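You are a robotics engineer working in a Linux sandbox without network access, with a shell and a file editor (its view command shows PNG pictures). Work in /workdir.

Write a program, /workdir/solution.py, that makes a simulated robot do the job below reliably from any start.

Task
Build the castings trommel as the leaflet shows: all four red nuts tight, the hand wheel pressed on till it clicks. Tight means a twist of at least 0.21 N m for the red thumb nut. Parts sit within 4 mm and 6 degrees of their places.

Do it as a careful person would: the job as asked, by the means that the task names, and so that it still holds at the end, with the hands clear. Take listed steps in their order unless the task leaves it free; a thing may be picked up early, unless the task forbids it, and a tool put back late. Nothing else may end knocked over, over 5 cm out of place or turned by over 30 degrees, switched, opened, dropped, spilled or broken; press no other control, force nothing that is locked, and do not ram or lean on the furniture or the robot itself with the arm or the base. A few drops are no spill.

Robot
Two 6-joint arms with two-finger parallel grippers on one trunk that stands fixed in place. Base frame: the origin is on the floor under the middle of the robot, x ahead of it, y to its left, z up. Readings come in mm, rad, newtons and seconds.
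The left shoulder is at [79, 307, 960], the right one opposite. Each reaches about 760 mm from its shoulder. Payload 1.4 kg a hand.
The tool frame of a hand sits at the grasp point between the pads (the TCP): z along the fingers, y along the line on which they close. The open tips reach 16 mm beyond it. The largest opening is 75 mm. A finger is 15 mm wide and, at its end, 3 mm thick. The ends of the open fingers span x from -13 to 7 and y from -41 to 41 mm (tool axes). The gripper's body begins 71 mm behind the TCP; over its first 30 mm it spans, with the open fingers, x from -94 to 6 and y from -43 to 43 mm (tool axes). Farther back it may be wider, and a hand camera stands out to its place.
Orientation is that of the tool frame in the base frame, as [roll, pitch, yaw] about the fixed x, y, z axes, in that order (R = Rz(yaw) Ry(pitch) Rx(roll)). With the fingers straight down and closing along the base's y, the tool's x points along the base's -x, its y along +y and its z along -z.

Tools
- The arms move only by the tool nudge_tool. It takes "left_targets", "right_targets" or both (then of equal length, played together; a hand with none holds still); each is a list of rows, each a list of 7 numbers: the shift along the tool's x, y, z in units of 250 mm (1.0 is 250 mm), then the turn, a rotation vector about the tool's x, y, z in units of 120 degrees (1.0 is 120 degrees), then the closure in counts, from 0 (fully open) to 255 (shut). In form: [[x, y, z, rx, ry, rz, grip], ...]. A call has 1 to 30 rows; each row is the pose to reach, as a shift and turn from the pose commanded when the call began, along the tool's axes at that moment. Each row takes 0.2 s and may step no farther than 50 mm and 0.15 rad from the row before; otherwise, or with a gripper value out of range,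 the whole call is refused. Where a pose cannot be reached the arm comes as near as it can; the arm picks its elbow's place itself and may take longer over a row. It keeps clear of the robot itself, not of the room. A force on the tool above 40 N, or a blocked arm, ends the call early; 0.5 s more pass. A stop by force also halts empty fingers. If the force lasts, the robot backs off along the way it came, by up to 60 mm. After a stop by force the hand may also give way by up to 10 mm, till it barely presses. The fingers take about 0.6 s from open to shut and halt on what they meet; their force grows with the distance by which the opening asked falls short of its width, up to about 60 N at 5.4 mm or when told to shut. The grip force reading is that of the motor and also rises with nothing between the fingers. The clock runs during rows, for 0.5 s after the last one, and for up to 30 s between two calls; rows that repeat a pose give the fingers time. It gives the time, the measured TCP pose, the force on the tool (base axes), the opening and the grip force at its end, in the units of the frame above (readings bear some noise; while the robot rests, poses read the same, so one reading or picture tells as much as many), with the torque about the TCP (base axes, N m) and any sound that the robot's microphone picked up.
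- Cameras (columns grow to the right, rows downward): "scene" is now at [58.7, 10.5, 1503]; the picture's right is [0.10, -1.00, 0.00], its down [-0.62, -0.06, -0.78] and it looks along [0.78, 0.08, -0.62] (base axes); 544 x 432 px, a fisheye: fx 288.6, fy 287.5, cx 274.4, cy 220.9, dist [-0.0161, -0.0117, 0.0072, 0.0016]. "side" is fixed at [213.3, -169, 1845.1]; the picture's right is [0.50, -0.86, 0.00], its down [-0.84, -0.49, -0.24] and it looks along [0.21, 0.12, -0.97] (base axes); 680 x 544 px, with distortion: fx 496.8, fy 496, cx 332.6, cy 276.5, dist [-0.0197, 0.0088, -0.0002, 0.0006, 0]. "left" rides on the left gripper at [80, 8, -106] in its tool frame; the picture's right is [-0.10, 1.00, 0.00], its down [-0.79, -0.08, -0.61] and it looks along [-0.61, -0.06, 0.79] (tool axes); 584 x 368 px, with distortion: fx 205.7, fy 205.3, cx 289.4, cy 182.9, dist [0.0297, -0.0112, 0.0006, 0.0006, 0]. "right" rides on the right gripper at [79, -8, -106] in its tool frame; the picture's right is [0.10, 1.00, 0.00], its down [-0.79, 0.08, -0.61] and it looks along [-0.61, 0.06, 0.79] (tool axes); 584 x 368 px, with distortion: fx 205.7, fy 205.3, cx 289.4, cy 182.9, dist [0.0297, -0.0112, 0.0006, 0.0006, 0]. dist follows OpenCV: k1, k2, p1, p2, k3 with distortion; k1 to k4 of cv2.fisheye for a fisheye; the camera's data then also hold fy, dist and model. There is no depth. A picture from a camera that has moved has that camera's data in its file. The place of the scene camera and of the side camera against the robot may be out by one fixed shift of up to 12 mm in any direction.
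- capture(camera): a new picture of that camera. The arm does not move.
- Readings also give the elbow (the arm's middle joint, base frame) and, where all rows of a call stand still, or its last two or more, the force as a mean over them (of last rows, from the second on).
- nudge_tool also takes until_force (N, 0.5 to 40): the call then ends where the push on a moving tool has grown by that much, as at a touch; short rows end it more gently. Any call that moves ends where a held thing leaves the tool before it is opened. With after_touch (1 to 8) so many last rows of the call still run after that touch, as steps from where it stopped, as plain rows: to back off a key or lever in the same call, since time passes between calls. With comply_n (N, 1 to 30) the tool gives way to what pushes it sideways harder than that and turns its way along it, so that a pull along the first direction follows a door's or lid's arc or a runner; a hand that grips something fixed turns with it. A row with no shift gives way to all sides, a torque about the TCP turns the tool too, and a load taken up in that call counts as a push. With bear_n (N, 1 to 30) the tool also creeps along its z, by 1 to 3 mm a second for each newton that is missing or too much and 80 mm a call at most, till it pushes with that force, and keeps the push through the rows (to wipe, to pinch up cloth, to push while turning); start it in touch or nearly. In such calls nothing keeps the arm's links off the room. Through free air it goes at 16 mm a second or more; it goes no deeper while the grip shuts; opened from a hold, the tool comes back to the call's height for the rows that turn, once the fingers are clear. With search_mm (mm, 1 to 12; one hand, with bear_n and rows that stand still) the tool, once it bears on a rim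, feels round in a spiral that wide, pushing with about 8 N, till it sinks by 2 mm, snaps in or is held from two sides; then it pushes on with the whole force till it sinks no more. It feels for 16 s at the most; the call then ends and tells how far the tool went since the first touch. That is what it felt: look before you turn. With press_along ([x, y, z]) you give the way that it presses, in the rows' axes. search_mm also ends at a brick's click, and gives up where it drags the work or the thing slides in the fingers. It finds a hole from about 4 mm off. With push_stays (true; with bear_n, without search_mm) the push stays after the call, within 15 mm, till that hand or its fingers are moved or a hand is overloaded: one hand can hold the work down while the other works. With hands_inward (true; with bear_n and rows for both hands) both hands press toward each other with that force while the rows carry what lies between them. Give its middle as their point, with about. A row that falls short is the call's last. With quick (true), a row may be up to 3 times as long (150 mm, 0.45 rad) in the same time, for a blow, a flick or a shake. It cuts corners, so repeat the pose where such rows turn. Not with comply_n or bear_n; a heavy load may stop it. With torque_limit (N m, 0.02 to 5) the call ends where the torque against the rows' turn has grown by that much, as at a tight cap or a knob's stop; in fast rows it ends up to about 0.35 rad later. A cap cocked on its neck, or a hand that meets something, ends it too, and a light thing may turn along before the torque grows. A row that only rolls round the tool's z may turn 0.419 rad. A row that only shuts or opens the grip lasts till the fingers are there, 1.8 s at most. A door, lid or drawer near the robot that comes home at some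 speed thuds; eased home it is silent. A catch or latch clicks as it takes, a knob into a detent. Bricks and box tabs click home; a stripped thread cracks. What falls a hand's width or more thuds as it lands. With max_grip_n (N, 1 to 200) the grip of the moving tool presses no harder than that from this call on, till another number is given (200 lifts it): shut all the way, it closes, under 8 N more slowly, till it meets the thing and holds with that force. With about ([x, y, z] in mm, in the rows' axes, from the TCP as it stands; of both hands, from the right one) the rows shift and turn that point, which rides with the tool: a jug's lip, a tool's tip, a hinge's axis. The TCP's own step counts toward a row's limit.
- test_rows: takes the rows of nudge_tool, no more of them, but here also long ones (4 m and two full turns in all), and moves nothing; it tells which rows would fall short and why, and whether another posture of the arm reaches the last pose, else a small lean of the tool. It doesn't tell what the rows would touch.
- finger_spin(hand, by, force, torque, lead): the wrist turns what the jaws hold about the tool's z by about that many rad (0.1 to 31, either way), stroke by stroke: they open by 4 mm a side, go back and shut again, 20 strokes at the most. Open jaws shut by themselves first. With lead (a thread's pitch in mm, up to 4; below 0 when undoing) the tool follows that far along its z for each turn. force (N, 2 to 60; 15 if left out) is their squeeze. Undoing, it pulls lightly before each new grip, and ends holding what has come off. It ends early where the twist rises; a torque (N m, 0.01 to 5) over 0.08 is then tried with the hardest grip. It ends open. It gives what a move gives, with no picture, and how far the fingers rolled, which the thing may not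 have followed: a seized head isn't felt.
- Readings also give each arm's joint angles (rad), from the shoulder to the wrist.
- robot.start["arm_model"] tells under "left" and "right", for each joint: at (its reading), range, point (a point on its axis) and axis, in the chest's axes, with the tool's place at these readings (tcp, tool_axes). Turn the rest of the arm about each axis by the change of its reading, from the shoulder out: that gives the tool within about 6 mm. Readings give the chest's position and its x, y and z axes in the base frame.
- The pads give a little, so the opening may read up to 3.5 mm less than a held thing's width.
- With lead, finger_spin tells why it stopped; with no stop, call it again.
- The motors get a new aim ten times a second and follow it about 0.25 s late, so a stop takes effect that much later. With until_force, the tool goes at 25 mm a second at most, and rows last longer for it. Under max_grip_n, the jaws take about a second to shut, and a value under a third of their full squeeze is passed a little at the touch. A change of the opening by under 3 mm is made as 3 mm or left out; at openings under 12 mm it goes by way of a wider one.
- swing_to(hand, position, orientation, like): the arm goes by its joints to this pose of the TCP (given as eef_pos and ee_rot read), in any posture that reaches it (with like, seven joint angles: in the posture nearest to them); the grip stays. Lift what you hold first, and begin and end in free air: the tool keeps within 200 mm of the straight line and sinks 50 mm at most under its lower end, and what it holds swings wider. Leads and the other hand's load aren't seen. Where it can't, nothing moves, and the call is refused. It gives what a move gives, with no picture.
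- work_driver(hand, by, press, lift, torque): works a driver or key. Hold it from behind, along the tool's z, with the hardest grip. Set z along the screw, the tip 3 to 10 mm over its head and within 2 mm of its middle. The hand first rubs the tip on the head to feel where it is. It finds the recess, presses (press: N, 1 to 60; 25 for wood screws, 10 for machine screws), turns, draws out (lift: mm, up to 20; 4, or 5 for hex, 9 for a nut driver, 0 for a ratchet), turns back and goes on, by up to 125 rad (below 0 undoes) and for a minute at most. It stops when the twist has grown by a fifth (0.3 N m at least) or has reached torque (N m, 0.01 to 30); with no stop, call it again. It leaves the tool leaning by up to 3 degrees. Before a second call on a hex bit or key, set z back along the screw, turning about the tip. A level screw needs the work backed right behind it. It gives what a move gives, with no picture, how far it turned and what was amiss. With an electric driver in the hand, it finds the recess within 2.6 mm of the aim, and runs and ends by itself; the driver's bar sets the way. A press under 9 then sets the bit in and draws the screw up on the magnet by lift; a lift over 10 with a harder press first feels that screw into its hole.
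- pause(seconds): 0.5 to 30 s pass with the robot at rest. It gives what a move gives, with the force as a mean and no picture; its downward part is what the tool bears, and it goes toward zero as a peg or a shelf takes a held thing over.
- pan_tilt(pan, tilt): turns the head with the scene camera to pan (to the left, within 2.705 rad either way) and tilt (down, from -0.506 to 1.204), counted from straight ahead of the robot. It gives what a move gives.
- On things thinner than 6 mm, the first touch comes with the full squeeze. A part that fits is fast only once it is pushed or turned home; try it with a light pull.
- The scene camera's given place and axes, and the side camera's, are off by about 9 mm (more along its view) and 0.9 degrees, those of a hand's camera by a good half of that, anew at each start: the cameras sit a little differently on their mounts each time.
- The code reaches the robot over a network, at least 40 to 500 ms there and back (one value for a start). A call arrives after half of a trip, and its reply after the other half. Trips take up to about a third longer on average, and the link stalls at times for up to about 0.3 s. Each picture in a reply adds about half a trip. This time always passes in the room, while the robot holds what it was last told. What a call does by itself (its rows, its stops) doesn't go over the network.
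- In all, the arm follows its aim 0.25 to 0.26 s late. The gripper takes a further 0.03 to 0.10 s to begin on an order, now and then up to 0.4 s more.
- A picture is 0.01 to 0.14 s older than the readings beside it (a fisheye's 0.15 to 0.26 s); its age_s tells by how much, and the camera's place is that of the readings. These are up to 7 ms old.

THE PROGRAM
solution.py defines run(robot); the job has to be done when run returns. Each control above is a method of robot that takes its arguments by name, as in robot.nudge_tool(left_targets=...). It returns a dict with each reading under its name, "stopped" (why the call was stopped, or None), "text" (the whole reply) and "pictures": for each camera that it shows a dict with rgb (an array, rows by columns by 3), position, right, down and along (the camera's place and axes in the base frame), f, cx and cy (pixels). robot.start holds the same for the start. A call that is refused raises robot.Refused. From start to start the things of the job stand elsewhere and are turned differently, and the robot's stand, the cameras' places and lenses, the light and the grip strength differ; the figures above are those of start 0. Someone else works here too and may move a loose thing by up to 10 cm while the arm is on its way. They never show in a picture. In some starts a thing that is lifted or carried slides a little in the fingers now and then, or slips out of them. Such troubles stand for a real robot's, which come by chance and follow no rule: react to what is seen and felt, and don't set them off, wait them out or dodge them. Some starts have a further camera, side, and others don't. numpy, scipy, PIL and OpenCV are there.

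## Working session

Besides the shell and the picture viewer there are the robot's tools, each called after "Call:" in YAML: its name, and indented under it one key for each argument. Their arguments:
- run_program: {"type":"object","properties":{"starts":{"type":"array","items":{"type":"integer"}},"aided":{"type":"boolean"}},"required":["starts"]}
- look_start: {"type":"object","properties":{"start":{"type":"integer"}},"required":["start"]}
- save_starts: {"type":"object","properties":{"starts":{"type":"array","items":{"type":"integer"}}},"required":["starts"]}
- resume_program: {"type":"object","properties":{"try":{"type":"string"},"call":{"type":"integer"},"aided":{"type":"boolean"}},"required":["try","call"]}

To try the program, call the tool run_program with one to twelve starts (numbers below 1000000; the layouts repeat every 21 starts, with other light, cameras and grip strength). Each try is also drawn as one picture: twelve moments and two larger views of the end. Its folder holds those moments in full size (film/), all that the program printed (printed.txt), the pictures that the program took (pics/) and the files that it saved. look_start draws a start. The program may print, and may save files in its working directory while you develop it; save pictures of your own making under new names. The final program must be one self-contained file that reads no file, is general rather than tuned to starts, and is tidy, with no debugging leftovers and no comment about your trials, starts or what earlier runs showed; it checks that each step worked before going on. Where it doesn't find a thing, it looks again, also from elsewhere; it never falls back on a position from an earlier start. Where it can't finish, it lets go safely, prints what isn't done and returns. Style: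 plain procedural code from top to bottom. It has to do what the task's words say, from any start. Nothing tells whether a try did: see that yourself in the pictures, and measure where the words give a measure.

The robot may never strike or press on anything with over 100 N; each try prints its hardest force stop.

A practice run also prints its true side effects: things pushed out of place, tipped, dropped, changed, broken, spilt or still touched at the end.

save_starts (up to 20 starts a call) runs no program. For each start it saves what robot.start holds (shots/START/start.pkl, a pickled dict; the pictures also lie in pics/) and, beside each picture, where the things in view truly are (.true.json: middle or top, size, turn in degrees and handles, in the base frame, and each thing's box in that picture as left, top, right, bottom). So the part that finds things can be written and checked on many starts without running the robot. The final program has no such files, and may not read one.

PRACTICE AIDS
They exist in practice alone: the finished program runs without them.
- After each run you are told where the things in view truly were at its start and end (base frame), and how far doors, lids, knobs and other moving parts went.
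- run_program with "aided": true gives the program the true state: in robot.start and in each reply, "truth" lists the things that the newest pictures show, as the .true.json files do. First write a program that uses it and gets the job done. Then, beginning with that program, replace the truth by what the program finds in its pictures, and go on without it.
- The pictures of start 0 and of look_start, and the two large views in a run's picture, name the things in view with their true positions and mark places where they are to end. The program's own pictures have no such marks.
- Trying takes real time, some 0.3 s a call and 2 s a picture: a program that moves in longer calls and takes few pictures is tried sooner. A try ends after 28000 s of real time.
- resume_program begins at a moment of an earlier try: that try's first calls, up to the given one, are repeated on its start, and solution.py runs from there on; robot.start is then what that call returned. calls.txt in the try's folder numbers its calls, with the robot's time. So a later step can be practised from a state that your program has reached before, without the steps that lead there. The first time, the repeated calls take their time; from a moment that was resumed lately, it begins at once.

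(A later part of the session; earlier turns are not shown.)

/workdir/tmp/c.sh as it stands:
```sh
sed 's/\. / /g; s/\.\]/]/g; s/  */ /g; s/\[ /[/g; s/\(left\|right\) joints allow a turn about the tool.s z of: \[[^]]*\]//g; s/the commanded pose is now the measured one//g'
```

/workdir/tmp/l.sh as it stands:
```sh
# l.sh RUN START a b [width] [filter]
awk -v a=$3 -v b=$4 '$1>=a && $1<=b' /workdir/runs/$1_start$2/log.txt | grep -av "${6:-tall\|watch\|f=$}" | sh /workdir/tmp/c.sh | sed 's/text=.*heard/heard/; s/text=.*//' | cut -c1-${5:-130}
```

Call:
run_program:
  starts: [1114,1115,1116,1118,1119,1122,1125,1127,1128,1129,1130,1149]
  aided: true

```text
start 1114: the program ran to its end; ended at 1665 s after 702 calls; force stops 0; side effects: none; picture: runs/017_start1114/film.png
truly, at the start (base frame, mm): trommel bed plate middle [530.0, 70.0, 810.0], turned -90.0 degrees; roller stand middle [366.0, 235.0, 766.0], turned -120.0 degrees; white brush post middle [489.0, -132.0, 796.0], turned -87.0 degrees; roller stand middle [393.0, 382.0, 775.0], turned -93.0 degrees; white brush post middle [491.0, -182.0, 796.0], turned -87.0 degrees; yellow roller middle [501.0, 316.0, 769.0], turned -93.0 degrees; yellow roller middle [505.0, 378.0, 769.0], turned -93.0 degrees; yellow roller middle [567.0, 313.0, 769.0], turned -93.0 degrees; yellow roller middle [570.0, 375.0, 769.0], turned -93.0 degrees; black catch pan middle [402.0, -376.0, 765.0], turned 79.0 degrees; orange catch pan middle [390.0, -272.0, 765.0], turned -87.0 degrees; white catch pan middle [535.0, -365.0, 765.0], turned -87.0 degrees; mesh brush middle [630.0, -273.0, 757.0], turned 99.0 degrees; mesh drum middle [576.0, 534.0, 851.0], turned -58.0 degrees; feed hopper middle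 [652.0, 373.0, 814.0], turned 131.0 degrees; red thumb nut middle [337.0, -127.0, 757.0], turned -125.0 degrees
truly, at the end (base frame, mm): trommel bed plate middle [416.0, 91.0, 810.0], turned -90.0 degrees; roller stand middle [416.0, 7.0, 780.0], turned -90.0 degrees; white brush post middle [492.0, 135.0, 801.0], turned 15.0 degrees; roller stand middle [418.0, 177.0, 780.0], turned -90.0 degrees; white brush post middle [491.0, 45.0, 801.0], turned 13.0 degrees; yellow roller middle [459.0, 5.0, 799.0], turned -90.0 degrees; yellow roller middle [461.0, 175.0, 799.0], turned -90.0 degrees; yellow roller middle [374.0, 6.0, 799.0], turned -90.0 degrees; yellow roller middle [375.0, 176.0, 799.0], turned -90.0 degrees; black catch pan middle [416.0, 125.0, 770.0], turned 89.0 degrees; orange catch pan middle [415.0, 57.0, 770.0], turned -91.0 degrees; white catch pan middle [416.0, -34.0, 770.0], turned -90.0 degrees; mesh brush middle [483.0, 89.0, 856.0], turned -89.0 degrees; mesh drum middle [417.0, 78.0, 855.0], turned 179.0 degrees; feed hopper middle [416.0, 215.0, 819.0], turned -91.0 degrees; red thumb nut middle [417.0, 176.0, 774.0], turned -120.0 degrees

start 1115: the program ran to its end; ended at 1673 s after 722 calls; force stops 0; side effects: none; picture: runs/017_start1115/film.png
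truly, at the start (base frame, mm): trommel bed plate middle [530.0, 70.0, 810.0], turned -90.0 degrees; roller stand middle [410.0, 267.0, 775.0], turned -90.0 degrees; white brush post middle [510.0, -127.0, 796.0], turned -90.0 degrees; roller stand middle [394.0, 381.0, 775.0], turned 90.0 degrees; white brush post middle [510.0, -177.0, 796.0], turned -90.0 degrees; yellow roller middle [521.0, 270.0, 769.0], turned -90.0 degrees; yellow roller middle [521.0, 332.0, 769.0], turned -90.0 degrees; yellow roller middle [587.0, 270.0, 769.0], turned -90.0 degrees; yellow roller middle [587.0, 332.0, 769.0], turned -90.0 degrees; black catch pan middle [369.0, -394.0, 764.0], turned -142.0 degrees; orange catch pan middle [405.0, -263.0, 765.0], turned -90.0 degrees; white catch pan middle [498.0, -356.0, 765.0], turned -62.0 degrees; mesh brush middle [656.0, -249.0, 757.0], turned -90.0 degrees; mesh drum middle [575.0, 485.0, 851.0], turned 18.0 degrees; feed hopper middle [427.0, 489.0, 814.0], turned -14.0 degrees; red thumb nut middle [460.0, -154.0, 757.0], turned 82.0 degrees
truly, at the end (base frame, mm): trommel bed plate middle [429.0, 67.0, 810.0], turned -89.0 degrees; roller stand middle [429.0, 152.0, 780.0], turned -89.0 degrees; white brush post middle [505.0, 113.0, 801.0], turned -28.0 degrees; roller stand middle [430.0, -19.0, 780.0], turned 91.0 degrees; white brush post middle [506.0, 22.0, 801.0], turned 21.0 degrees; yellow roller middle [472.0, -18.0, 799.0], turned -89.0 degrees; yellow roller middle [472.0, 152.0, 799.0], turned -89.0 degrees; yellow roller middle [387.0, -18.0, 799.0], turned -89.0 degrees; yellow roller middle [387.0, 151.0, 799.0], turned -89.0 degrees; black catch pan middle [430.0, 102.0, 770.0], turned -89.0 degrees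; orange catch pan middle [431.0, 32.0, 770.0], turned 91.0 degrees; white catch pan middle [432.0, -60.0, 770.0], turned -89.0 degrees; mesh brush middle [497.0, 68.0, 856.0], turned -89.0 degrees; mesh drum middle [429.0, 56.0, 855.0], turned -180.0 degrees; feed hopper middle [428.0, 191.0, 819.0], turned -90.0 degrees; red thumb nut middle [430.0, -18.0, 774.0], turned 54.0 degrees

start 1116: the program ran to its end; ended at 1718 s after 712 calls; force stops 0; side effects: none; picture: runs/017_start1116/film.png
truly, at the start (base frame, mm): trommel bed plate middle [466.0, 172.0, 810.0], turned -90.0 degrees; roller stand middle [364.0, 369.0, 775.0], turned -89.0 degrees; white brush post middle [460.0, -27.0, 796.0], turned -90.0 degrees; roller stand middle [363.0, 431.0, 775.0], turned -89.0 degrees; white brush post middle [460.0, -77.0, 796.0], turned -90.0 degrees; yellow roller middle [475.0, 374.0, 769.0], turned -89.0 degrees; yellow roller middle [474.0, 436.0, 769.0], turned -89.0 degrees; yellow roller middle [541.0, 376.0, 769.0], turned -89.0 degrees; yellow roller middle [540.0, 438.0, 769.0], turned -89.0 degrees; black catch pan middle [321.0, -269.0, 765.0], turned -65.0 degrees; orange catch pan middle [355.0, -163.0, 765.0], turned -90.0 degrees; white catch pan middle [517.0, -260.0, 765.0], turned 119.0 degrees; mesh brush middle [620.0, -247.0, 757.0], turned -86.0 degrees; mesh drum middle [605.0, 545.0, 851.0], turned -61.0 degrees; feed hopper middle [382.0, 621.0, 814.0], turned 96.0 degrees; red thumb nut middle [309.0, -14.0, 757.0], turned 30.0 degrees
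truly, at the end (base frame, mm): trommel bed plate middle [372.0, 169.0, 810.0], turned -90.0 degrees; roller stand middle [372.0, 254.0, 780.0], turned -90.0 degrees; white brush post middle [447.0, 214.0, 801.0], turned -27.0 degrees; roller stand middle [371.0, 84.0, 780.0], turned -90.0 degrees; white brush post middle [447.0, 123.0, 801.0], turned 0.0 degrees; yellow roller middle [414.0, 85.0, 799.0], turned -90.0 degrees; yellow roller middle [415.0, 254.0, 799.0], turned -90.0 degrees; yellow roller middle [328.0, 85.0, 799.0], turned -90.0 degrees; yellow roller middle [330.0, 255.0, 799.0], turned -90.0 degrees; black catch pan middle [373.0, 204.0, 770.0], turned 90.0 degrees; orange catch pan middle [373.0, 136.0, 770.0], turned -90.0 degrees; white catch pan middle [373.0, 43.0, 770.0], turned 90.0 degrees; mesh brush middle [439.0, 169.0, 856.0], turned -91.0 degrees; mesh drum middle [371.0, 157.0, 855.0], turned -1.0 degrees; feed hopper middle [372.0, 293.0, 819.0], turned -91.0 degrees; red thumb nut middle [372.0, 254.0, 774.0], turned -45.0 degrees

start 1118: the program ran to its end; ended at 1769 s after 682 calls; force stops 0; side effects: none; picture: runs/017_start1118/film.png
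truly, at the start (base frame, mm): trommel bed plate middle [480.0, 120.0, 810.0], turned -90.0 degrees; roller stand middle [305.0, 570.0, 775.0], turned -29.0 degrees; white brush post middle [460.0, -77.0, 796.0], turned -90.0 degrees; roller stand middle [337.0, 423.0, 775.0], turned -65.0 degrees; white brush post middle [460.0, -127.0, 796.0], turned -90.0 degrees; yellow roller middle [476.0, 351.0, 769.0], turned -91.0 degrees; yellow roller middle [477.0, 413.0, 769.0], turned -91.0 degrees; yellow roller middle [542.0, 350.0, 769.0], turned -91.0 degrees; yellow roller middle [543.0, 412.0, 769.0], turned -91.0 degrees; black catch pan middle [322.0, -332.0, 765.0], turned -172.0 degrees; orange catch pan middle [355.0, -213.0, 765.0], turned -90.0 degrees; white catch pan middle [468.0, -294.0, 765.0], turned -173.0 degrees; mesh brush middle [630.0, -253.0, 757.0], turned 65.0 degrees; mesh drum middle [504.0, 527.0, 851.0], turned 166.0 degrees; feed hopper middle [387.0, 523.0, 814.0], turned -91.0 degrees; red thumb nut middle [578.0, -104.0, 757.0], turned 138.0 degrees
truly, at the end (base frame, mm): trommel bed plate middle [412.0, 131.0, 810.0], turned -89.0 degrees; roller stand middle [414.0, 46.0, 780.0], turned -89.0 degrees; white brush post middle [487.0, 177.0, 801.0], turned -16.0 degrees; roller stand middle [410.0, 215.0, 780.0], turned -89.0 degrees; white brush post middle [488.0, 86.0, 801.0], turned 1.0 degrees; yellow roller middle [457.0, 47.0, 799.0], turned -89.0 degrees; yellow roller middle [453.0, 217.0, 799.0], turned -89.0 degrees; yellow roller middle [371.0, 46.0, 799.0], turned -89.0 degrees; yellow roller middle [367.0, 215.0, 799.0], turned -89.0 degrees; black catch pan middle [412.0, 166.0, 770.0], turned -89.0 degrees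; orange catch pan middle [413.0, 96.0, 770.0], turned -89.0 degrees; white catch pan middle [415.0, 4.0, 770.0], turned 91.0 degrees; mesh brush middle [478.0, 132.0, 856.0], turned -89.0 degrees; mesh drum middle [412.0, 119.0, 855.0], turned -179.0 degrees; feed hopper middle [409.0, 254.0, 819.0], turned -89.0 degrees; red thumb nut middle [413.0, 46.0, 774.0], turned 44.0 degrees

start 1119: the program ran to its end; ended at 1915 s after 730 calls; force stops 0; side effects: none; picture: runs/017_start1119/film.png
truly, at the start (base frame, mm): trommel bed plate middle [530.0, 20.0, 810.0], turned -90.0 degrees; roller stand middle [340.0, 185.0, 775.0], turned -1.0 degrees; white brush post middle [489.0, -200.0, 796.0], turned -87.0 degrees; roller stand middle [408.0, 300.0, 775.0], turned 0.0 degrees; white brush post middle [492.0, -250.0, 796.0], turned -87.0 degrees; yellow roller middle [504.0, 217.0, 769.0], turned -90.0 degrees; yellow roller middle [504.0, 279.0, 769.0], turned -90.0 degrees; yellow roller middle [570.0, 217.0, 769.0], turned -90.0 degrees; yellow roller middle [570.0, 279.0, 769.0], turned -90.0 degrees; black catch pan middle [432.0, -420.0, 765.0], turned 96.0 degrees; orange catch pan middle [392.0, -342.0, 765.0], turned -87.0 degrees; white catch pan middle [651.0, -419.0, 765.0], turned 102.0 degrees; mesh brush middle [613.0, -245.0, 757.0], turned 99.0 degrees; mesh drum middle [599.0, 497.0, 849.0], turned 146.0 degrees; feed hopper middle [366.0, 575.0, 764.0], turned -126.0 degrees; red thumb nut middle [375.0, -142.0, 748.0], turned -89.0 degrees
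truly, at the end (base frame, mm): trommel bed plate middle [413.0, 10.0, 810.0], turned -90.0 degrees; roller stand middle [414.0, -76.0, 780.0], turned 90.0 degrees; white brush post middle [488.0, 55.0, 801.0], turned -23.0 degrees; roller stand middle [413.0, 94.0, 780.0], turned 90.0 degrees; white brush post middle [489.0, -35.0, 801.0], turned 15.0 degrees; yellow roller middle [456.0, -74.0, 799.0], turned -90.0 degrees; yellow roller middle [455.0, 95.0, 799.0], turned -90.0 degrees; yellow roller middle [371.0, -75.0, 799.0], turned -90.0 degrees; yellow roller middle [371.0, 95.0, 799.0], turned -90.0 degrees; black catch pan middle [413.0, 44.0, 770.0], turned 91.0 degrees; orange catch pan middle [415.0, -24.0, 770.0], turned 91.0 degrees; white catch pan middle [414.0, -117.0, 770.0], turned 91.0 degrees; mesh brush middle [480.0, 11.0, 856.0], turned -88.0 degrees; mesh drum middle [413.0, -2.0, 855.0], turned 0.0 degrees; feed hopper middle [412.0, 134.0, 819.0], turned -89.0 degrees; red thumb nut middle [489.0, -35.0, 872.0], turned -140.0 degrees

start 1122: the program ran to its end; ended at 1842 s after 777 calls; force stops 0; side effects: none; picture: runs/017_start1122/film.png
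truly, at the start (base frame, mm): trommel bed plate middle [468.0, 69.0, 810.0], turned 11.0 degrees; roller stand middle [316.0, 244.0, 775.0], turned -119.0 degrees; white brush post middle [443.0, -110.0, 796.0], turned -91.0 degrees; roller stand middle [354.0, 322.0, 775.0], turned 59.0 degrees; white brush post middle [442.0, -160.0, 796.0], turned -91.0 degrees; yellow roller middle [469.0, 246.0, 769.0], turned -90.0 degrees; yellow roller middle [468.0, 308.0, 769.0], turned -90.0 degrees; yellow roller middle [535.0, 246.0, 769.0], turned -90.0 degrees; yellow roller middle [534.0, 308.0, 769.0], turned -90.0 degrees; black catch pan middle [344.0, -362.0, 765.0], turned 124.0 degrees; orange catch pan middle [336.0, -245.0, 765.0], turned -91.0 degrees; white catch pan middle [558.0, -380.0, 764.0], turned 133.0 degrees; mesh brush middle [588.0, -260.0, 757.0], turned -164.0 degrees; mesh drum middle [567.0, 476.0, 851.0], turned 7.0 degrees; feed hopper middle [302.0, 449.0, 814.0], turned -172.0 degrees; red thumb nut middle [305.0, -109.0, 757.0], turned -91.0 degrees
truly, at the end (base frame, mm): trommel bed plate middle [405.0, 66.0, 810.0], turned -90.0 degrees; roller stand middle [406.0, -18.0, 780.0], turned 90.0 degrees; white brush post middle [480.0, 111.0, 801.0], turned -4.0 degrees; roller stand middle [404.0, 151.0, 780.0], turned 90.0 degrees; white brush post middle [480.0, 21.0, 801.0], turned -117.0 degrees; yellow roller middle [449.0, -18.0, 799.0], turned -90.0 degrees; yellow roller middle [447.0, 152.0, 799.0], turned -90.0 degrees; yellow roller middle [363.0, -19.0, 799.0], turned -90.0 degrees; yellow roller middle [361.0, 151.0, 799.0], turned -90.0 degrees; black catch pan middle [406.0, 98.0, 770.0], turned 91.0 degrees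; orange catch pan middle [406.0, 33.0, 770.0], turned -89.0 degrees; white catch pan middle [404.0, -61.0, 770.0], turned -90.0 degrees; mesh brush middle [472.0, 66.0, 856.0], turned -89.0 degrees; mesh drum middle [405.0, 54.0, 855.0], turned -179.0 degrees; feed hopper middle [404.0, 190.0, 819.0], turned -89.0 degrees; red thumb nut middle [404.0, 151.0, 774.0], turned -161.0 degrees

start 1125: the program ran to its end; ended at 1565 s after 658 calls; force stops 0; side effects: none; picture: runs/017_start1125/film.png
truly, at the start (base frame, mm): trommel bed plate middle [439.0, 70.0, 810.0], turned -91.0 degrees; roller stand middle [250.0, 236.0, 775.0], turned -158.0 degrees; white brush post middle [409.0, -133.0, 796.0], turned -89.0 degrees; roller stand middle [310.0, 329.0, 775.0], turned -90.0 degrees; white brush post middle [410.0, -183.0, 796.0], turned -89.0 degrees; yellow roller middle [421.0, 270.0, 769.0], turned -90.0 degrees; yellow roller middle [421.0, 332.0, 769.0], turned -90.0 degrees; yellow roller middle [487.0, 270.0, 769.0], turned -90.0 degrees; yellow roller middle [487.0, 332.0, 769.0], turned -90.0 degrees; black catch pan middle [254.0, -389.0, 765.0], turned -21.0 degrees; orange catch pan middle [305.0, -270.0, 765.0], turned -89.0 degrees; white catch pan middle [430.0, -392.0, 765.0], turned -116.0 degrees; mesh brush middle [554.0, -229.0, 757.0], turned -89.0 degrees; mesh drum middle [532.0, 546.0, 849.0], turned -84.0 degrees; feed hopper middle [343.0, 488.0, 814.0], turned -141.0 degrees; red thumb nut middle [490.0, -282.0, 757.0], turned -42.0 degrees
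truly, at the end (base frame, mm): trommel bed plate middle [439.0, 70.0, 810.0], turned -91.0 degrees; roller stand middle [441.0, 155.0, 780.0], turned -91.0 degrees; white brush post middle [517.0, 113.0, 801.0], turned -20.0 degrees; roller stand middle [438.0, -15.0, 780.0], turned -91.0 degrees; white brush post middle [514.0, 23.0, 801.0], turned 14.0 degrees; yellow roller middle [395.0, -14.0, 799.0], turned -91.0 degrees; yellow roller middle [398.0, 156.0, 799.0], turned -91.0 degrees; yellow roller middle [481.0, -15.0, 799.0], turned -91.0 degrees; yellow roller middle [484.0, 155.0, 799.0], turned -91.0 degrees; black catch pan middle [440.0, 104.0, 770.0], turned -91.0 degrees; orange catch pan middle [440.0, 37.0, 770.0], turned 89.0 degrees; white catch pan middle [438.0, -56.0, 770.0], turned -91.0 degrees; mesh brush middle [506.0, 69.0, 856.0], turned -90.0 degrees; mesh drum middle [439.0, 59.0, 855.0], turned 179.0 degrees; feed hopper middle [441.0, 194.0, 819.0], turned -91.0 degrees; red thumb nut middle [514.0, 24.0, 872.0], turned -48.0 degrees

start 1127: the program ran to its end; ended at 1658 s after 738 calls; force stops 0; side effects: none; picture: runs/017_start1127/film.png
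truly, at the start (base frame, mm): trommel bed plate middle [530.0, 20.0, 810.0], turned -90.0 degrees; roller stand middle [564.0, 412.0, 775.0], turned -176.0 degrees; white brush post middle [514.0, -183.0, 796.0], turned -91.0 degrees; roller stand middle [394.0, 300.0, 775.0], turned -115.0 degrees; white brush post middle [512.0, -233.0, 796.0], turned -91.0 degrees; yellow roller middle [527.0, 242.0, 769.0], turned -86.0 degrees; yellow roller middle [522.0, 303.0, 769.0], turned -86.0 degrees; yellow roller middle [593.0, 247.0, 769.0], turned -86.0 degrees; yellow roller middle [588.0, 309.0, 769.0], turned -86.0 degrees; black catch pan middle [403.0, -407.0, 765.0], turned -91.0 degrees; orange catch pan middle [406.0, -317.0, 765.0], turned -91.0 degrees; white catch pan middle [556.0, -438.0, 765.0], turned 103.0 degrees; mesh brush middle [655.0, -285.0, 757.0], turned -91.0 degrees; mesh drum middle [661.0, 419.0, 851.0], turned 88.0 degrees; feed hopper middle [396.0, 448.0, 814.0], turned -117.0 degrees; red thumb nut middle [558.0, -221.0, 757.0], turned 8.0 degrees
truly, at the end (base frame, mm): trommel bed plate middle [424.0, 25.0, 810.0], turned -90.0 degrees; roller stand middle [425.0, -60.0, 780.0], turned 90.0 degrees; white brush post middle [500.0, 70.0, 801.0], turned 15.0 degrees; roller stand middle [425.0, 111.0, 780.0], turned -90.0 degrees; white brush post middle [500.0, -20.0, 801.0], turned 15.0 degrees; yellow roller middle [468.0, -60.0, 799.0], turned -90.0 degrees; yellow roller middle [468.0, 110.0, 799.0], turned -90.0 degrees; yellow roller middle [383.0, -60.0, 799.0], turned -90.0 degrees; yellow roller middle [383.0, 110.0, 799.0], turned -90.0 degrees; black catch pan middle [425.0, 60.0, 770.0], turned 90.0 degrees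; orange catch pan middle [424.0, -10.0, 770.0], turned -90.0 degrees; white catch pan middle [424.0, -101.0, 770.0], turned 91.0 degrees; mesh brush middle [491.0, 25.0, 856.0], turned -90.0 degrees; mesh drum middle [425.0, 12.0, 855.0], turned 0.0 degrees; feed hopper middle [424.0, 150.0, 819.0], turned -90.0 degrees; red thumb nut middle [500.0, 70.0, 872.0], turned -73.0 degrees

start 1128: the program ran to its end; ended at 1900 s after 745 calls; force stops 0; side effects: none; picture: runs/017_start1128/film.png
truly, at the start (base frame, mm): trommel bed plate middle [505.0, -72.0, 810.0], turned -170.0 degrees; roller stand middle [372.0, 133.0, 774.0], turned 8.0 degrees; white brush post middle [510.0, -227.0, 796.0], turned -90.0 degrees; roller stand middle [409.0, 244.0, 775.0], turned -100.0 degrees; white brush post middle [510.0, -277.0, 796.0], turned -90.0 degrees; yellow roller middle [514.0, 180.0, 769.0], turned -87.0 degrees; yellow roller middle [511.0, 242.0, 769.0], turned -87.0 degrees; yellow roller middle [580.0, 184.0, 769.0], turned -87.0 degrees; yellow roller middle [577.0, 246.0, 769.0], turned -87.0 degrees; black catch pan middle [398.0, -498.0, 763.0], turned -98.0 degrees; orange catch pan middle [405.0, -363.0, 765.0], turned -90.0 degrees; white catch pan middle [540.0, -484.0, 765.0], turned -14.0 degrees; mesh brush middle [654.0, -325.0, 757.0], turned -90.0 degrees; mesh drum middle [541.0, 357.0, 851.0], turned -168.0 degrees; feed hopper middle [331.0, 361.0, 814.0], turned 164.0 degrees; red thumb nut middle [589.0, -269.0, 757.0], turned 15.0 degrees
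truly, at the end (base frame, mm): trommel bed plate middle [416.0, -23.0, 810.0], turned -92.0 degrees; roller stand middle [412.0, -108.0, 780.0], turned 88.0 degrees; white brush post middle [493.0, 19.0, 801.0], turned -47.0 degrees; roller stand middle [418.0, 62.0, 780.0], turned -92.0 degrees; white brush post middle [490.0, -71.0, 801.0], turned -27.0 degrees; yellow roller middle [454.0, -109.0, 799.0], turned -92.0 degrees; yellow roller middle [461.0, 61.0, 799.0], turned -92.0 degrees; yellow roller middle [369.0, -105.0, 799.0], turned -92.0 degrees; yellow roller middle [376.0, 65.0, 799.0], turned -92.0 degrees; black catch pan middle [418.0, 10.0, 770.0], turned -92.0 degrees; orange catch pan middle [415.0, -58.0, 770.0], turned 87.0 degrees; white catch pan middle [412.0, -149.0, 770.0], turned 89.0 degrees; mesh brush middle [483.0, -25.0, 856.0], turned -91.0 degrees; mesh drum middle [415.0, -33.0, 855.0], turned -2.0 degrees; feed hopper middle [420.0, 101.0, 819.0], turned -93.0 degrees; red thumb nut middle [493.0, 19.0, 872.0], turned -10.0 degrees

start 1129: the program ran to its end; ended at 1649 s after 705 calls; force stops 0; side effects: none; picture: runs/017_start1129/film.png
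truly, at the start (base frame, mm): trommel bed plate middle [451.0, -15.0, 810.0], turned -168.0 degrees; roller stand middle [449.0, 470.0, 775.0], turned 176.0 degrees; white brush post middle [460.0, -177.0, 796.0], turned -90.0 degrees; roller stand middle [274.0, 320.0, 773.0], turned -18.0 degrees; white brush post middle [460.0, -227.0, 796.0], turned -90.0 degrees; yellow roller middle [467.0, 230.0, 769.0], turned -90.0 degrees; yellow roller middle [467.0, 292.0, 769.0], turned -90.0 degrees; yellow roller middle [533.0, 230.0, 769.0], turned -90.0 degrees; yellow roller middle [533.0, 292.0, 769.0], turned -90.0 degrees; black catch pan middle [354.0, -432.0, 765.0], turned 105.0 degrees; orange catch pan middle [355.0, -313.0, 765.0], turned -90.0 degrees; white catch pan middle [495.0, -412.0, 765.0], turned -90.0 degrees; mesh brush middle [617.0, -329.0, 757.0], turned 110.0 degrees; mesh drum middle [615.0, 416.0, 851.0], turned -96.0 degrees; feed hopper middle [361.0, 453.0, 814.0], turned -51.0 degrees; red thumb nut middle [298.0, -171.0, 757.0], turned -84.0 degrees
truly, at the end (base frame, mm): trommel bed plate middle [399.0, 25.0, 810.0], turned -92.0 degrees; roller stand middle [397.0, -60.0, 780.0], turned 88.0 degrees; white brush post middle [478.0, 67.0, 801.0], turned -31.0 degrees; roller stand middle [403.0, 110.0, 780.0], turned -92.0 degrees; white brush post middle [474.0, -23.0, 801.0], turned 13.0 degrees; yellow roller middle [440.0, -61.0, 799.0], turned -92.0 degrees; yellow roller middle [446.0, 109.0, 799.0], turned -92.0 degrees; yellow roller middle [355.0, -59.0, 799.0], turned -92.0 degrees; yellow roller middle [361.0, 112.0, 799.0], turned -92.0 degrees; black catch pan middle [402.0, 58.0, 770.0], turned -92.0 degrees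; orange catch pan middle [399.0, -10.0, 770.0], turned -92.0 degrees; white catch pan middle [396.0, -102.0, 770.0], turned -92.0 degrees; mesh brush middle [467.0, 23.0, 856.0], turned -93.0 degrees; mesh drum middle [400.0, 13.0, 855.0], turned 178.0 degrees; feed hopper middle [361.0, 453.0, 814.0], turned -51.0 degrees; red thumb nut middle [403.0, 110.0, 774.0], turned -84.0 degrees

start 1130: the program ran to its end; ended at 1688 s after 722 calls; force stops 0; side effects: none; picture: runs/017_start1130/film.png
truly, at the start (base frame, mm): trommel bed plate middle [402.0, 89.0, 810.0], turned 168.0 degrees; roller stand middle [258.0, 273.0, 775.0], turned -124.0 degrees; white brush post middle [403.0, -127.0, 796.0], turned -88.0 degrees; roller stand middle [572.0, 384.0, 775.0], turned 89.0 degrees; white brush post middle [405.0, -177.0, 796.0], turned -88.0 degrees; yellow roller middle [418.0, 260.0, 769.0], turned -92.0 degrees; yellow roller middle [419.0, 322.0, 769.0], turned -92.0 degrees; yellow roller middle [484.0, 258.0, 769.0], turned -92.0 degrees; yellow roller middle [485.0, 320.0, 769.0], turned -92.0 degrees; black catch pan middle [280.0, -377.0, 765.0], turned 159.0 degrees; orange catch pan middle [304.0, -267.0, 765.0], turned -88.0 degrees; white catch pan middle [547.0, -360.0, 765.0], turned -119.0 degrees; mesh brush middle [551.0, -219.0, 757.0], turned -88.0 degrees; mesh drum middle [527.0, 504.0, 851.0], turned -97.0 degrees; feed hopper middle [288.0, 432.0, 814.0], turned -32.0 degrees; red thumb nut middle [329.0, -130.0, 757.0], turned 29.0 degrees
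truly, at the end (base frame, mm): trommel bed plate middle [395.0, 62.0, 810.0], turned -88.0 degrees; roller stand middle [393.0, 146.0, 780.0], turned -88.0 degrees; white brush post middle [469.0, 110.0, 801.0], turned -31.0 degrees; roller stand middle [398.0, -24.0, 780.0], turned 92.0 degrees; white brush post middle [472.0, 19.0, 801.0], turned 2.0 degrees; yellow roller middle [355.0, -24.0, 799.0], turned -88.0 degrees; yellow roller middle [350.0, 146.0, 799.0], turned -88.0 degrees; yellow roller middle [441.0, -22.0, 799.0], turned -88.0 degrees; yellow roller middle [436.0, 148.0, 799.0], turned -88.0 degrees; black catch pan middle [394.0, 95.0, 770.0], turned -87.0 degrees; orange catch pan middle [397.0, 28.0, 770.0], turned 92.0 degrees; white catch pan middle [399.0, -65.0, 770.0], turned -87.0 degrees; mesh brush middle [462.0, 65.0, 856.0], turned -87.0 degrees; mesh drum middle [396.0, 51.0, 855.0], turned -178.0 degrees; feed hopper middle [390.0, 185.0, 819.0], turned -88.0 degrees; red thumb nut middle [392.0, 146.0, 774.0], turned 34.0 degrees

start 1149: the program ran to its end; ended at 1900 s after 747 calls; force stops 0; side effects: none; picture: runs/017_start1149/film.png
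truly, at the start (base frame, mm): trommel bed plate middle [505.0, -72.0, 810.0], turned -170.0 degrees; roller stand middle [372.0, 133.0, 774.0], turned 8.0 degrees; white brush post middle [510.0, -227.0, 796.0], turned -90.0 degrees; roller stand middle [409.0, 244.0, 775.0], turned -100.0 degrees; white brush post middle [510.0, -277.0, 796.0], turned -90.0 degrees; yellow roller middle [514.0, 180.0, 769.0], turned -87.0 degrees; yellow roller middle [511.0, 242.0, 769.0], turned -87.0 degrees; yellow roller middle [580.0, 184.0, 769.0], turned -87.0 degrees; yellow roller middle [577.0, 246.0, 769.0], turned -87.0 degrees; black catch pan middle [398.0, -498.0, 763.0], turned -98.0 degrees; orange catch pan middle [405.0, -363.0, 765.0], turned -90.0 degrees; white catch pan middle [540.0, -484.0, 765.0], turned -14.0 degrees; mesh brush middle [654.0, -325.0, 757.0], turned -90.0 degrees; mesh drum middle [541.0, 357.0, 851.0], turned -168.0 degrees; feed hopper middle [331.0, 361.0, 814.0], turned 164.0 degrees; red thumb nut middle [589.0, -269.0, 757.0], turned 15.0 degrees
truly, at the end (base frame, mm): trommel bed plate middle [416.0, -27.0, 810.0], turned -89.0 degrees; roller stand middle [417.0, -111.0, 780.0], turned -89.0 degrees; white brush post middle [490.0, 20.0, 801.0], turned 1.0 degrees; roller stand middle [415.0, 59.0, 780.0], turned -89.0 degrees; white brush post middle [492.0, -70.0, 801.0], turned -28.0 degrees; yellow roller middle [459.0, -111.0, 799.0], turned -89.0 degrees; yellow roller middle [458.0, 60.0, 799.0], turned -89.0 degrees; yellow roller middle [374.0, -111.0, 799.0], turned -89.0 degrees; yellow roller middle [373.0, 58.0, 799.0], turned -89.0 degrees; black catch pan middle [416.0, 9.0, 770.0], turned 92.0 degrees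; orange catch pan middle [417.0, -60.0, 770.0], turned 92.0 degrees; white catch pan middle [419.0, -152.0, 770.0], turned 92.0 degrees; mesh brush middle [483.0, -25.0, 856.0], turned -88.0 degrees; mesh drum middle [416.0, -39.0, 855.0], turned -179.0 degrees; feed hopper middle [414.0, 98.0, 819.0], turned -88.0 degrees; red thumb nut middle [491.0, 19.0, 872.0], turned -2.0 degrees
```

```bash
cd /workdir; mkdir -p old/c11 && cp src/*.py old/c11/; grep -a "ERROR\|CRASH\|== .* False\|SAID\|snap\|thud\|crack\|limit at" runs/017_start*/log.txt | sed 's/runs.017_start//; s/.log.txt//; s/text=.*heard/heard/' | cut -c1-170
```

```text
1114: 121   285 ERROR e=the stand does not sit in its place
1114: 690  1642 !! nudge_tool stopped=None heard: snap
1114: 702  1665 SAID e=The trommel is built.
1115: 109   252 ERROR e=the stand does not sit in its place
1115: 699  1642 !! nudge_tool stopped=None heard: snap
1115: 722  1673 SAID e=The trommel is built.
1116: 697  1694 !! nudge_tool stopped=None heard: snap
1116: 712  1718 SAID e=The trommel is built.
1118: 668  1742 !! nudge_tool stopped=None heard: snap
1118: 682  1768 SAID e=The trommel is built.
1119: 135   358 ERROR e=the stand does not sit in its place
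1119: 415  1075 ERROR e=the orange_pan is not where it was
1119: 712  1883 !! nudge_tool stopped=None heard: snap
1119: 730  1915 SAID e=The trommel is built.
1122:  40   112 ERROR e=the nut is not where it was
1122: 434  1025 ERROR e=the black_pan does not sit in its place
1122: 762  1818 !! nudge_tool stopped=None heard: snap | stops so far: 3
1122: 777  1842 SAID e=The trommel is built.
1125: 644  1542 !! nudge_tool stopped=None heard: snap
1125: 658  1565 SAID e=The trommel is built.
1127: 724  1635 !! nudge_tool stopped=None heard: snap
1127: 738  1658 SAID e=The trommel is built.
1128: 728  1869 !! nudge_tool stopped=None heard: snap | stops so far: 3
1128: 745  1899 SAID e=The trommel is built.
1129: 644  1558 ERROR e=the hopper is not where it was
1129: 658  1578 ERROR e=the hopper is not where it was
1129: 672  1599 ERROR e=the hopper is not where it was
1129: 686  1619 ERROR e=the hopper is not where it was
1129: 700  1640 ERROR e=the hopper is not where it was
1129: 700  1640 == hopper False real=2972 cpu=119
1129: 705  1649 SAID e=Not done: hopper, wheel
1130: 121   286 ERROR e=the stand does not sit in its place
1130: 233   554 ERROR e=the nut is not where it was
1130: 702  1657 !! nudge_tool stopped=None heard: snap | stops so far: 3
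1130: 722  1688 SAID e=The trommel is built.
1149: 730  1870 !! nudge_tool stopped=None heard: snap | stops so far: 2
1149: 747  1900 SAID e=The trommel is built.
```

```bash
cd /workdir && sh tmp/l.sh 017 1129 636 675 170; for s in 1114:108:125 1115:96:112 1119:122:138 1130:108:124; do IFS=: read a b c <<< "$s"; echo == $a; sh tmp/l.sh 017 $a $b $c 120 "tall\|watch\|f=$\|hang\|route"; done
```

```text
 636 1544 hover off=[0.9 -2.7 3.4] attempt=0
 636 1544 .pic c=left f=bed:0.56(0.9)
 637 1548 peck off=[0.4 -2.1 -4.3]
 638 1549 down off=[-0.8 -0.7 1.2]
 641 1553 misfit drum found=True shift=[-0.1 0.1 0.6] turn=0.09
 641 1553 .pic c=left f=bed:0.00(0.0) drum:0.51(0.8)
 641 1553 == drum True real=2859 cpu=111
 642 1553 plan hopper hand=left cost=0.01 k=7 spot=False
 644 1558 ERROR e=the hopper is not where it was
 644 1558 .pic c=left f=left_:0.54(1.3) hoppe:0.31(0.6)
 650 1567 .pic c=scene f=bed:0.46(1.3) left_:0.50(5.5) right:0.49(2.4)
 652 1567 .pic c=scene f=bed:0.46(0.9)
 654 1571 .pic c=left f=left_:0.50(2.0)
 656 1574 plan hopper hand=left cost=0.01 k=7 spot=False
 656 1574 .pic c=left f=left_:0.51(1.9) bed:0.58(1.9)
 658 1578 ERROR e=the hopper is not where it was
 658 1578 .pic c=left f=left_:0.53(2.0) hoppe:0.30(0.6)
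 664 1587 .pic c=scene f=bed:0.45(0.9) left_:0.50(5.4) right:0.49(2.0)
 666 1587 .pic c=scene f=bed:0.46(0.7)
 668 1591 .pic c=left f=left_:0.50(1.7)
 670 1595 plan hopper hand=left cost=0.01 k=7 spot=False
 670 1595 .pic c=left f=left_:0.53(1.2) bed:0.49(2.9)
 672 1599 ERROR e=the hopper is not where it was
 672 1599 .pic c=left f=left_:0.48(3.6) hoppe:0.28(0.7)
== 1114
 108 258 lifted short=-1.29
 110 264 .pic c=left f=bed:0.56(0.9) stand:0.60(0.3)
 112 267 hover off=[-2.2 -1.6 3.1] attempt=0
 112 267 .pic c=left f=bed:0.56(0.6)
 113 271 peck off=[-1.4 -1.6 -8.1]
 114 273 down off=[-0.3 -1.6 1.1]
 117 276 misfit stand found=True shift=[-2 0.7 1.8] turn=6.48
 117 276 .pic c=left f=bed:0.59(0.7) stand:0.39(2.8)
 119 280 misfit stand found=True shift=[-2.3 -0.2 2.7] turn=9.74
 119 280 .pic c=left f=bed:0.56(1.2) stand:0.60(1.4)
 121 285 misfit stand found=True shift=[-3.6 0.9 2.9] turn=9.62
 121 285 ERROR e=the stand does not sit in its place
 121 285 .pic c=left f=bed:0.60(2.3) stand:0.69(2.0)
 124 291 .pic c=scene f=bed:0.46(1.8) left_:0.53(4.7) right:0.51(5.7)
 125 291 plan stand hand=left cost=0.80 k=5 spot=False
== 1115
 97 223 .pic c=left f=bed:0.55(2.9) stand:0.66(0.4)
 99 226 hover off=[-5 -1.1 4.4] attempt=0
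 99 226 .pic c=left f=bed:0.55(1.8)
 100 230 peck off=[-2.1 -1.6 -9.6]
 101 232 down off=[-1.5 -0.7 3.8]
 102 236 shaken off=[-0.4 -1.2 -0.3]
 105 240 misfit stand found=True shift=[-2.8 0.2 3 ] turn=9.44
 105 240 .pic c=left f=bed:0.59(0.7) stand:0.58(4.7)
 107 245 misfit stand found=True shift=[-4.5 1.4 3.1] turn=9.52
 107 245 .pic c=left f=bed:0.56(2.1) stand:0.62(2.2)
 109 252 misfit stand found=True shift=[-3.2 0.4 2.5] turn=9.49
 109 252 ERROR e=the stand does not sit in its place
 109 252 .pic c=left f=bed:0.57(1.4) stand:0.59(1.8)
== 1119
 123 326 .pic c=left f=bed:0.56(0.9) stand:0.61(1.0)
 125 330 hover off=[-5.5 -0.7 2.7] attempt=0
 125 330 .pic c=left f=bed:0.53(0.3)
 126 335 peck off=[-1 -1.8 -9.1]
 127 337 down off=[-2.5 0.7 5.3]
 128 342 shaken off=[-0 -1.7 0.1]
 131 346 misfit stand found=True shift=[-2 1.3 1.5] turn=6.53
 131 346 .pic c=left f=bed:0.56(0.3) stand:0.33(4.1)
 133 352 misfit stand found=True shift=[-4.3 0.7 2.9] turn=9.63
 133 352 .pic c=left f=bed:0.54(2.5) stand:0.56(3.0)
 135 358 misfit stand found=True shift=[-3.3 0.8 2.3] turn=9.77
 135 358 ERROR e=the stand does not sit in its place
 135 358 .pic c=left f=bed:0.56(1.0) stand:0.64(1.2)
== 1130
 108 258 lifted short=4.75
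 110 263 .pic c=left f=bed:0.57(2.8) stand:0.70(0.5)
 112 266 hover off=[-2.6 -6.6 5.8] attempt=0
 112 266 .pic c=left f=bed:0.62(1.7)
 113 270 peck off=[-0.8 -2.1 -7.6]
 114 272 down off=[-0.7 -0.1 0.6]
 117 275 misfit stand found=True shift=[-2.9 0.8 2.8] turn=9.51
 117 275 .pic c=left f=bed:0.58(0.8) stand:0.60(3.8)
 119 280 misfit stand found=True shift=[-4.4 0.6 3.5] turn=9.42
 119 280 .pic c=left f=bed:0.65(2.5) stand:0.56(1.8)
 121 286 misfit stand found=True shift=[-2.9 0.3 3.1] turn=9.76
 121 286 ERROR e=the stand does not sit in its place
 121 286 .pic c=left f=bed:0.59(0.8) stand:0.68(1.7)
```

```bash
cd /workdir && export OMP_NUM_THREADS=1 OPENBLAS_NUM_THREADS=1 && cat zoom.py | head -40; python3 zoom.py 017_1129:644:hopper:110 017_1129:658:hopper:110
```

```text
# zoom.py RUN_startS:n:kind[:half] ... -> tmp/v.png : crops centred on the (held or nearest) thing, with overlays of it and the bed
exec(open('/workdir/snap.py').read().split("if __name__")[0])
ims=[]; cache={}
for a in sys.argv[1:]:
    run,n,kind,*h=a.split(':'); h=int(h[0]) if h else 50; run=run.replace('_','_start')
    if run not in cache: cache={run:{p['n']:p for p in snaps(run) if 'png' in p}}
    p=cache[run][int(n)]; v=snap_view(p); th,parts=snap_things(p); ks=kind.split(',')
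    c=[t for t in th if t['kind']==ks[0]]
    if c: t=min(c,key=lambda t:(not t['held'],norm(centre_of(t)-v['T'][:3,3]))); u,w=pixels(v,centre_of(t)[None])[0]
    else: t=dict(th[0],T=at(0,0,-9000),shape=SHAPES['nut']); u,w=pixels(v,np.array([[float(x) for x in ks[:3]]]))[0]
    H,W=v['rgb'].shape[:2]
    u=int(np.clip(u,h,W-h)); w=int(np.clip(w,h,H-h))
    ims.append(label(cv2.resize(overlay(v,[t]+[x for x in th if x['kind'] in ks[1:]],th+parts,170/h,(u-h,w-h,u+h,w+h)),(340,340)),n))
save('/workdir/tmp/v.png',grid(ims,4))Traceback (most recent call last):
  File "/workdir/zoom.py", line 10, in <module>
    else: t=dict(th[0],T=at(0,0,-9000),shape=SHAPES['nut']); u,w=pixels(v,np.array([[float(x) for x in ks[:3]]]))[0]
                                                                                     ~~~~~^^^
ValueError: could not convert string to float: 'hopper'
```

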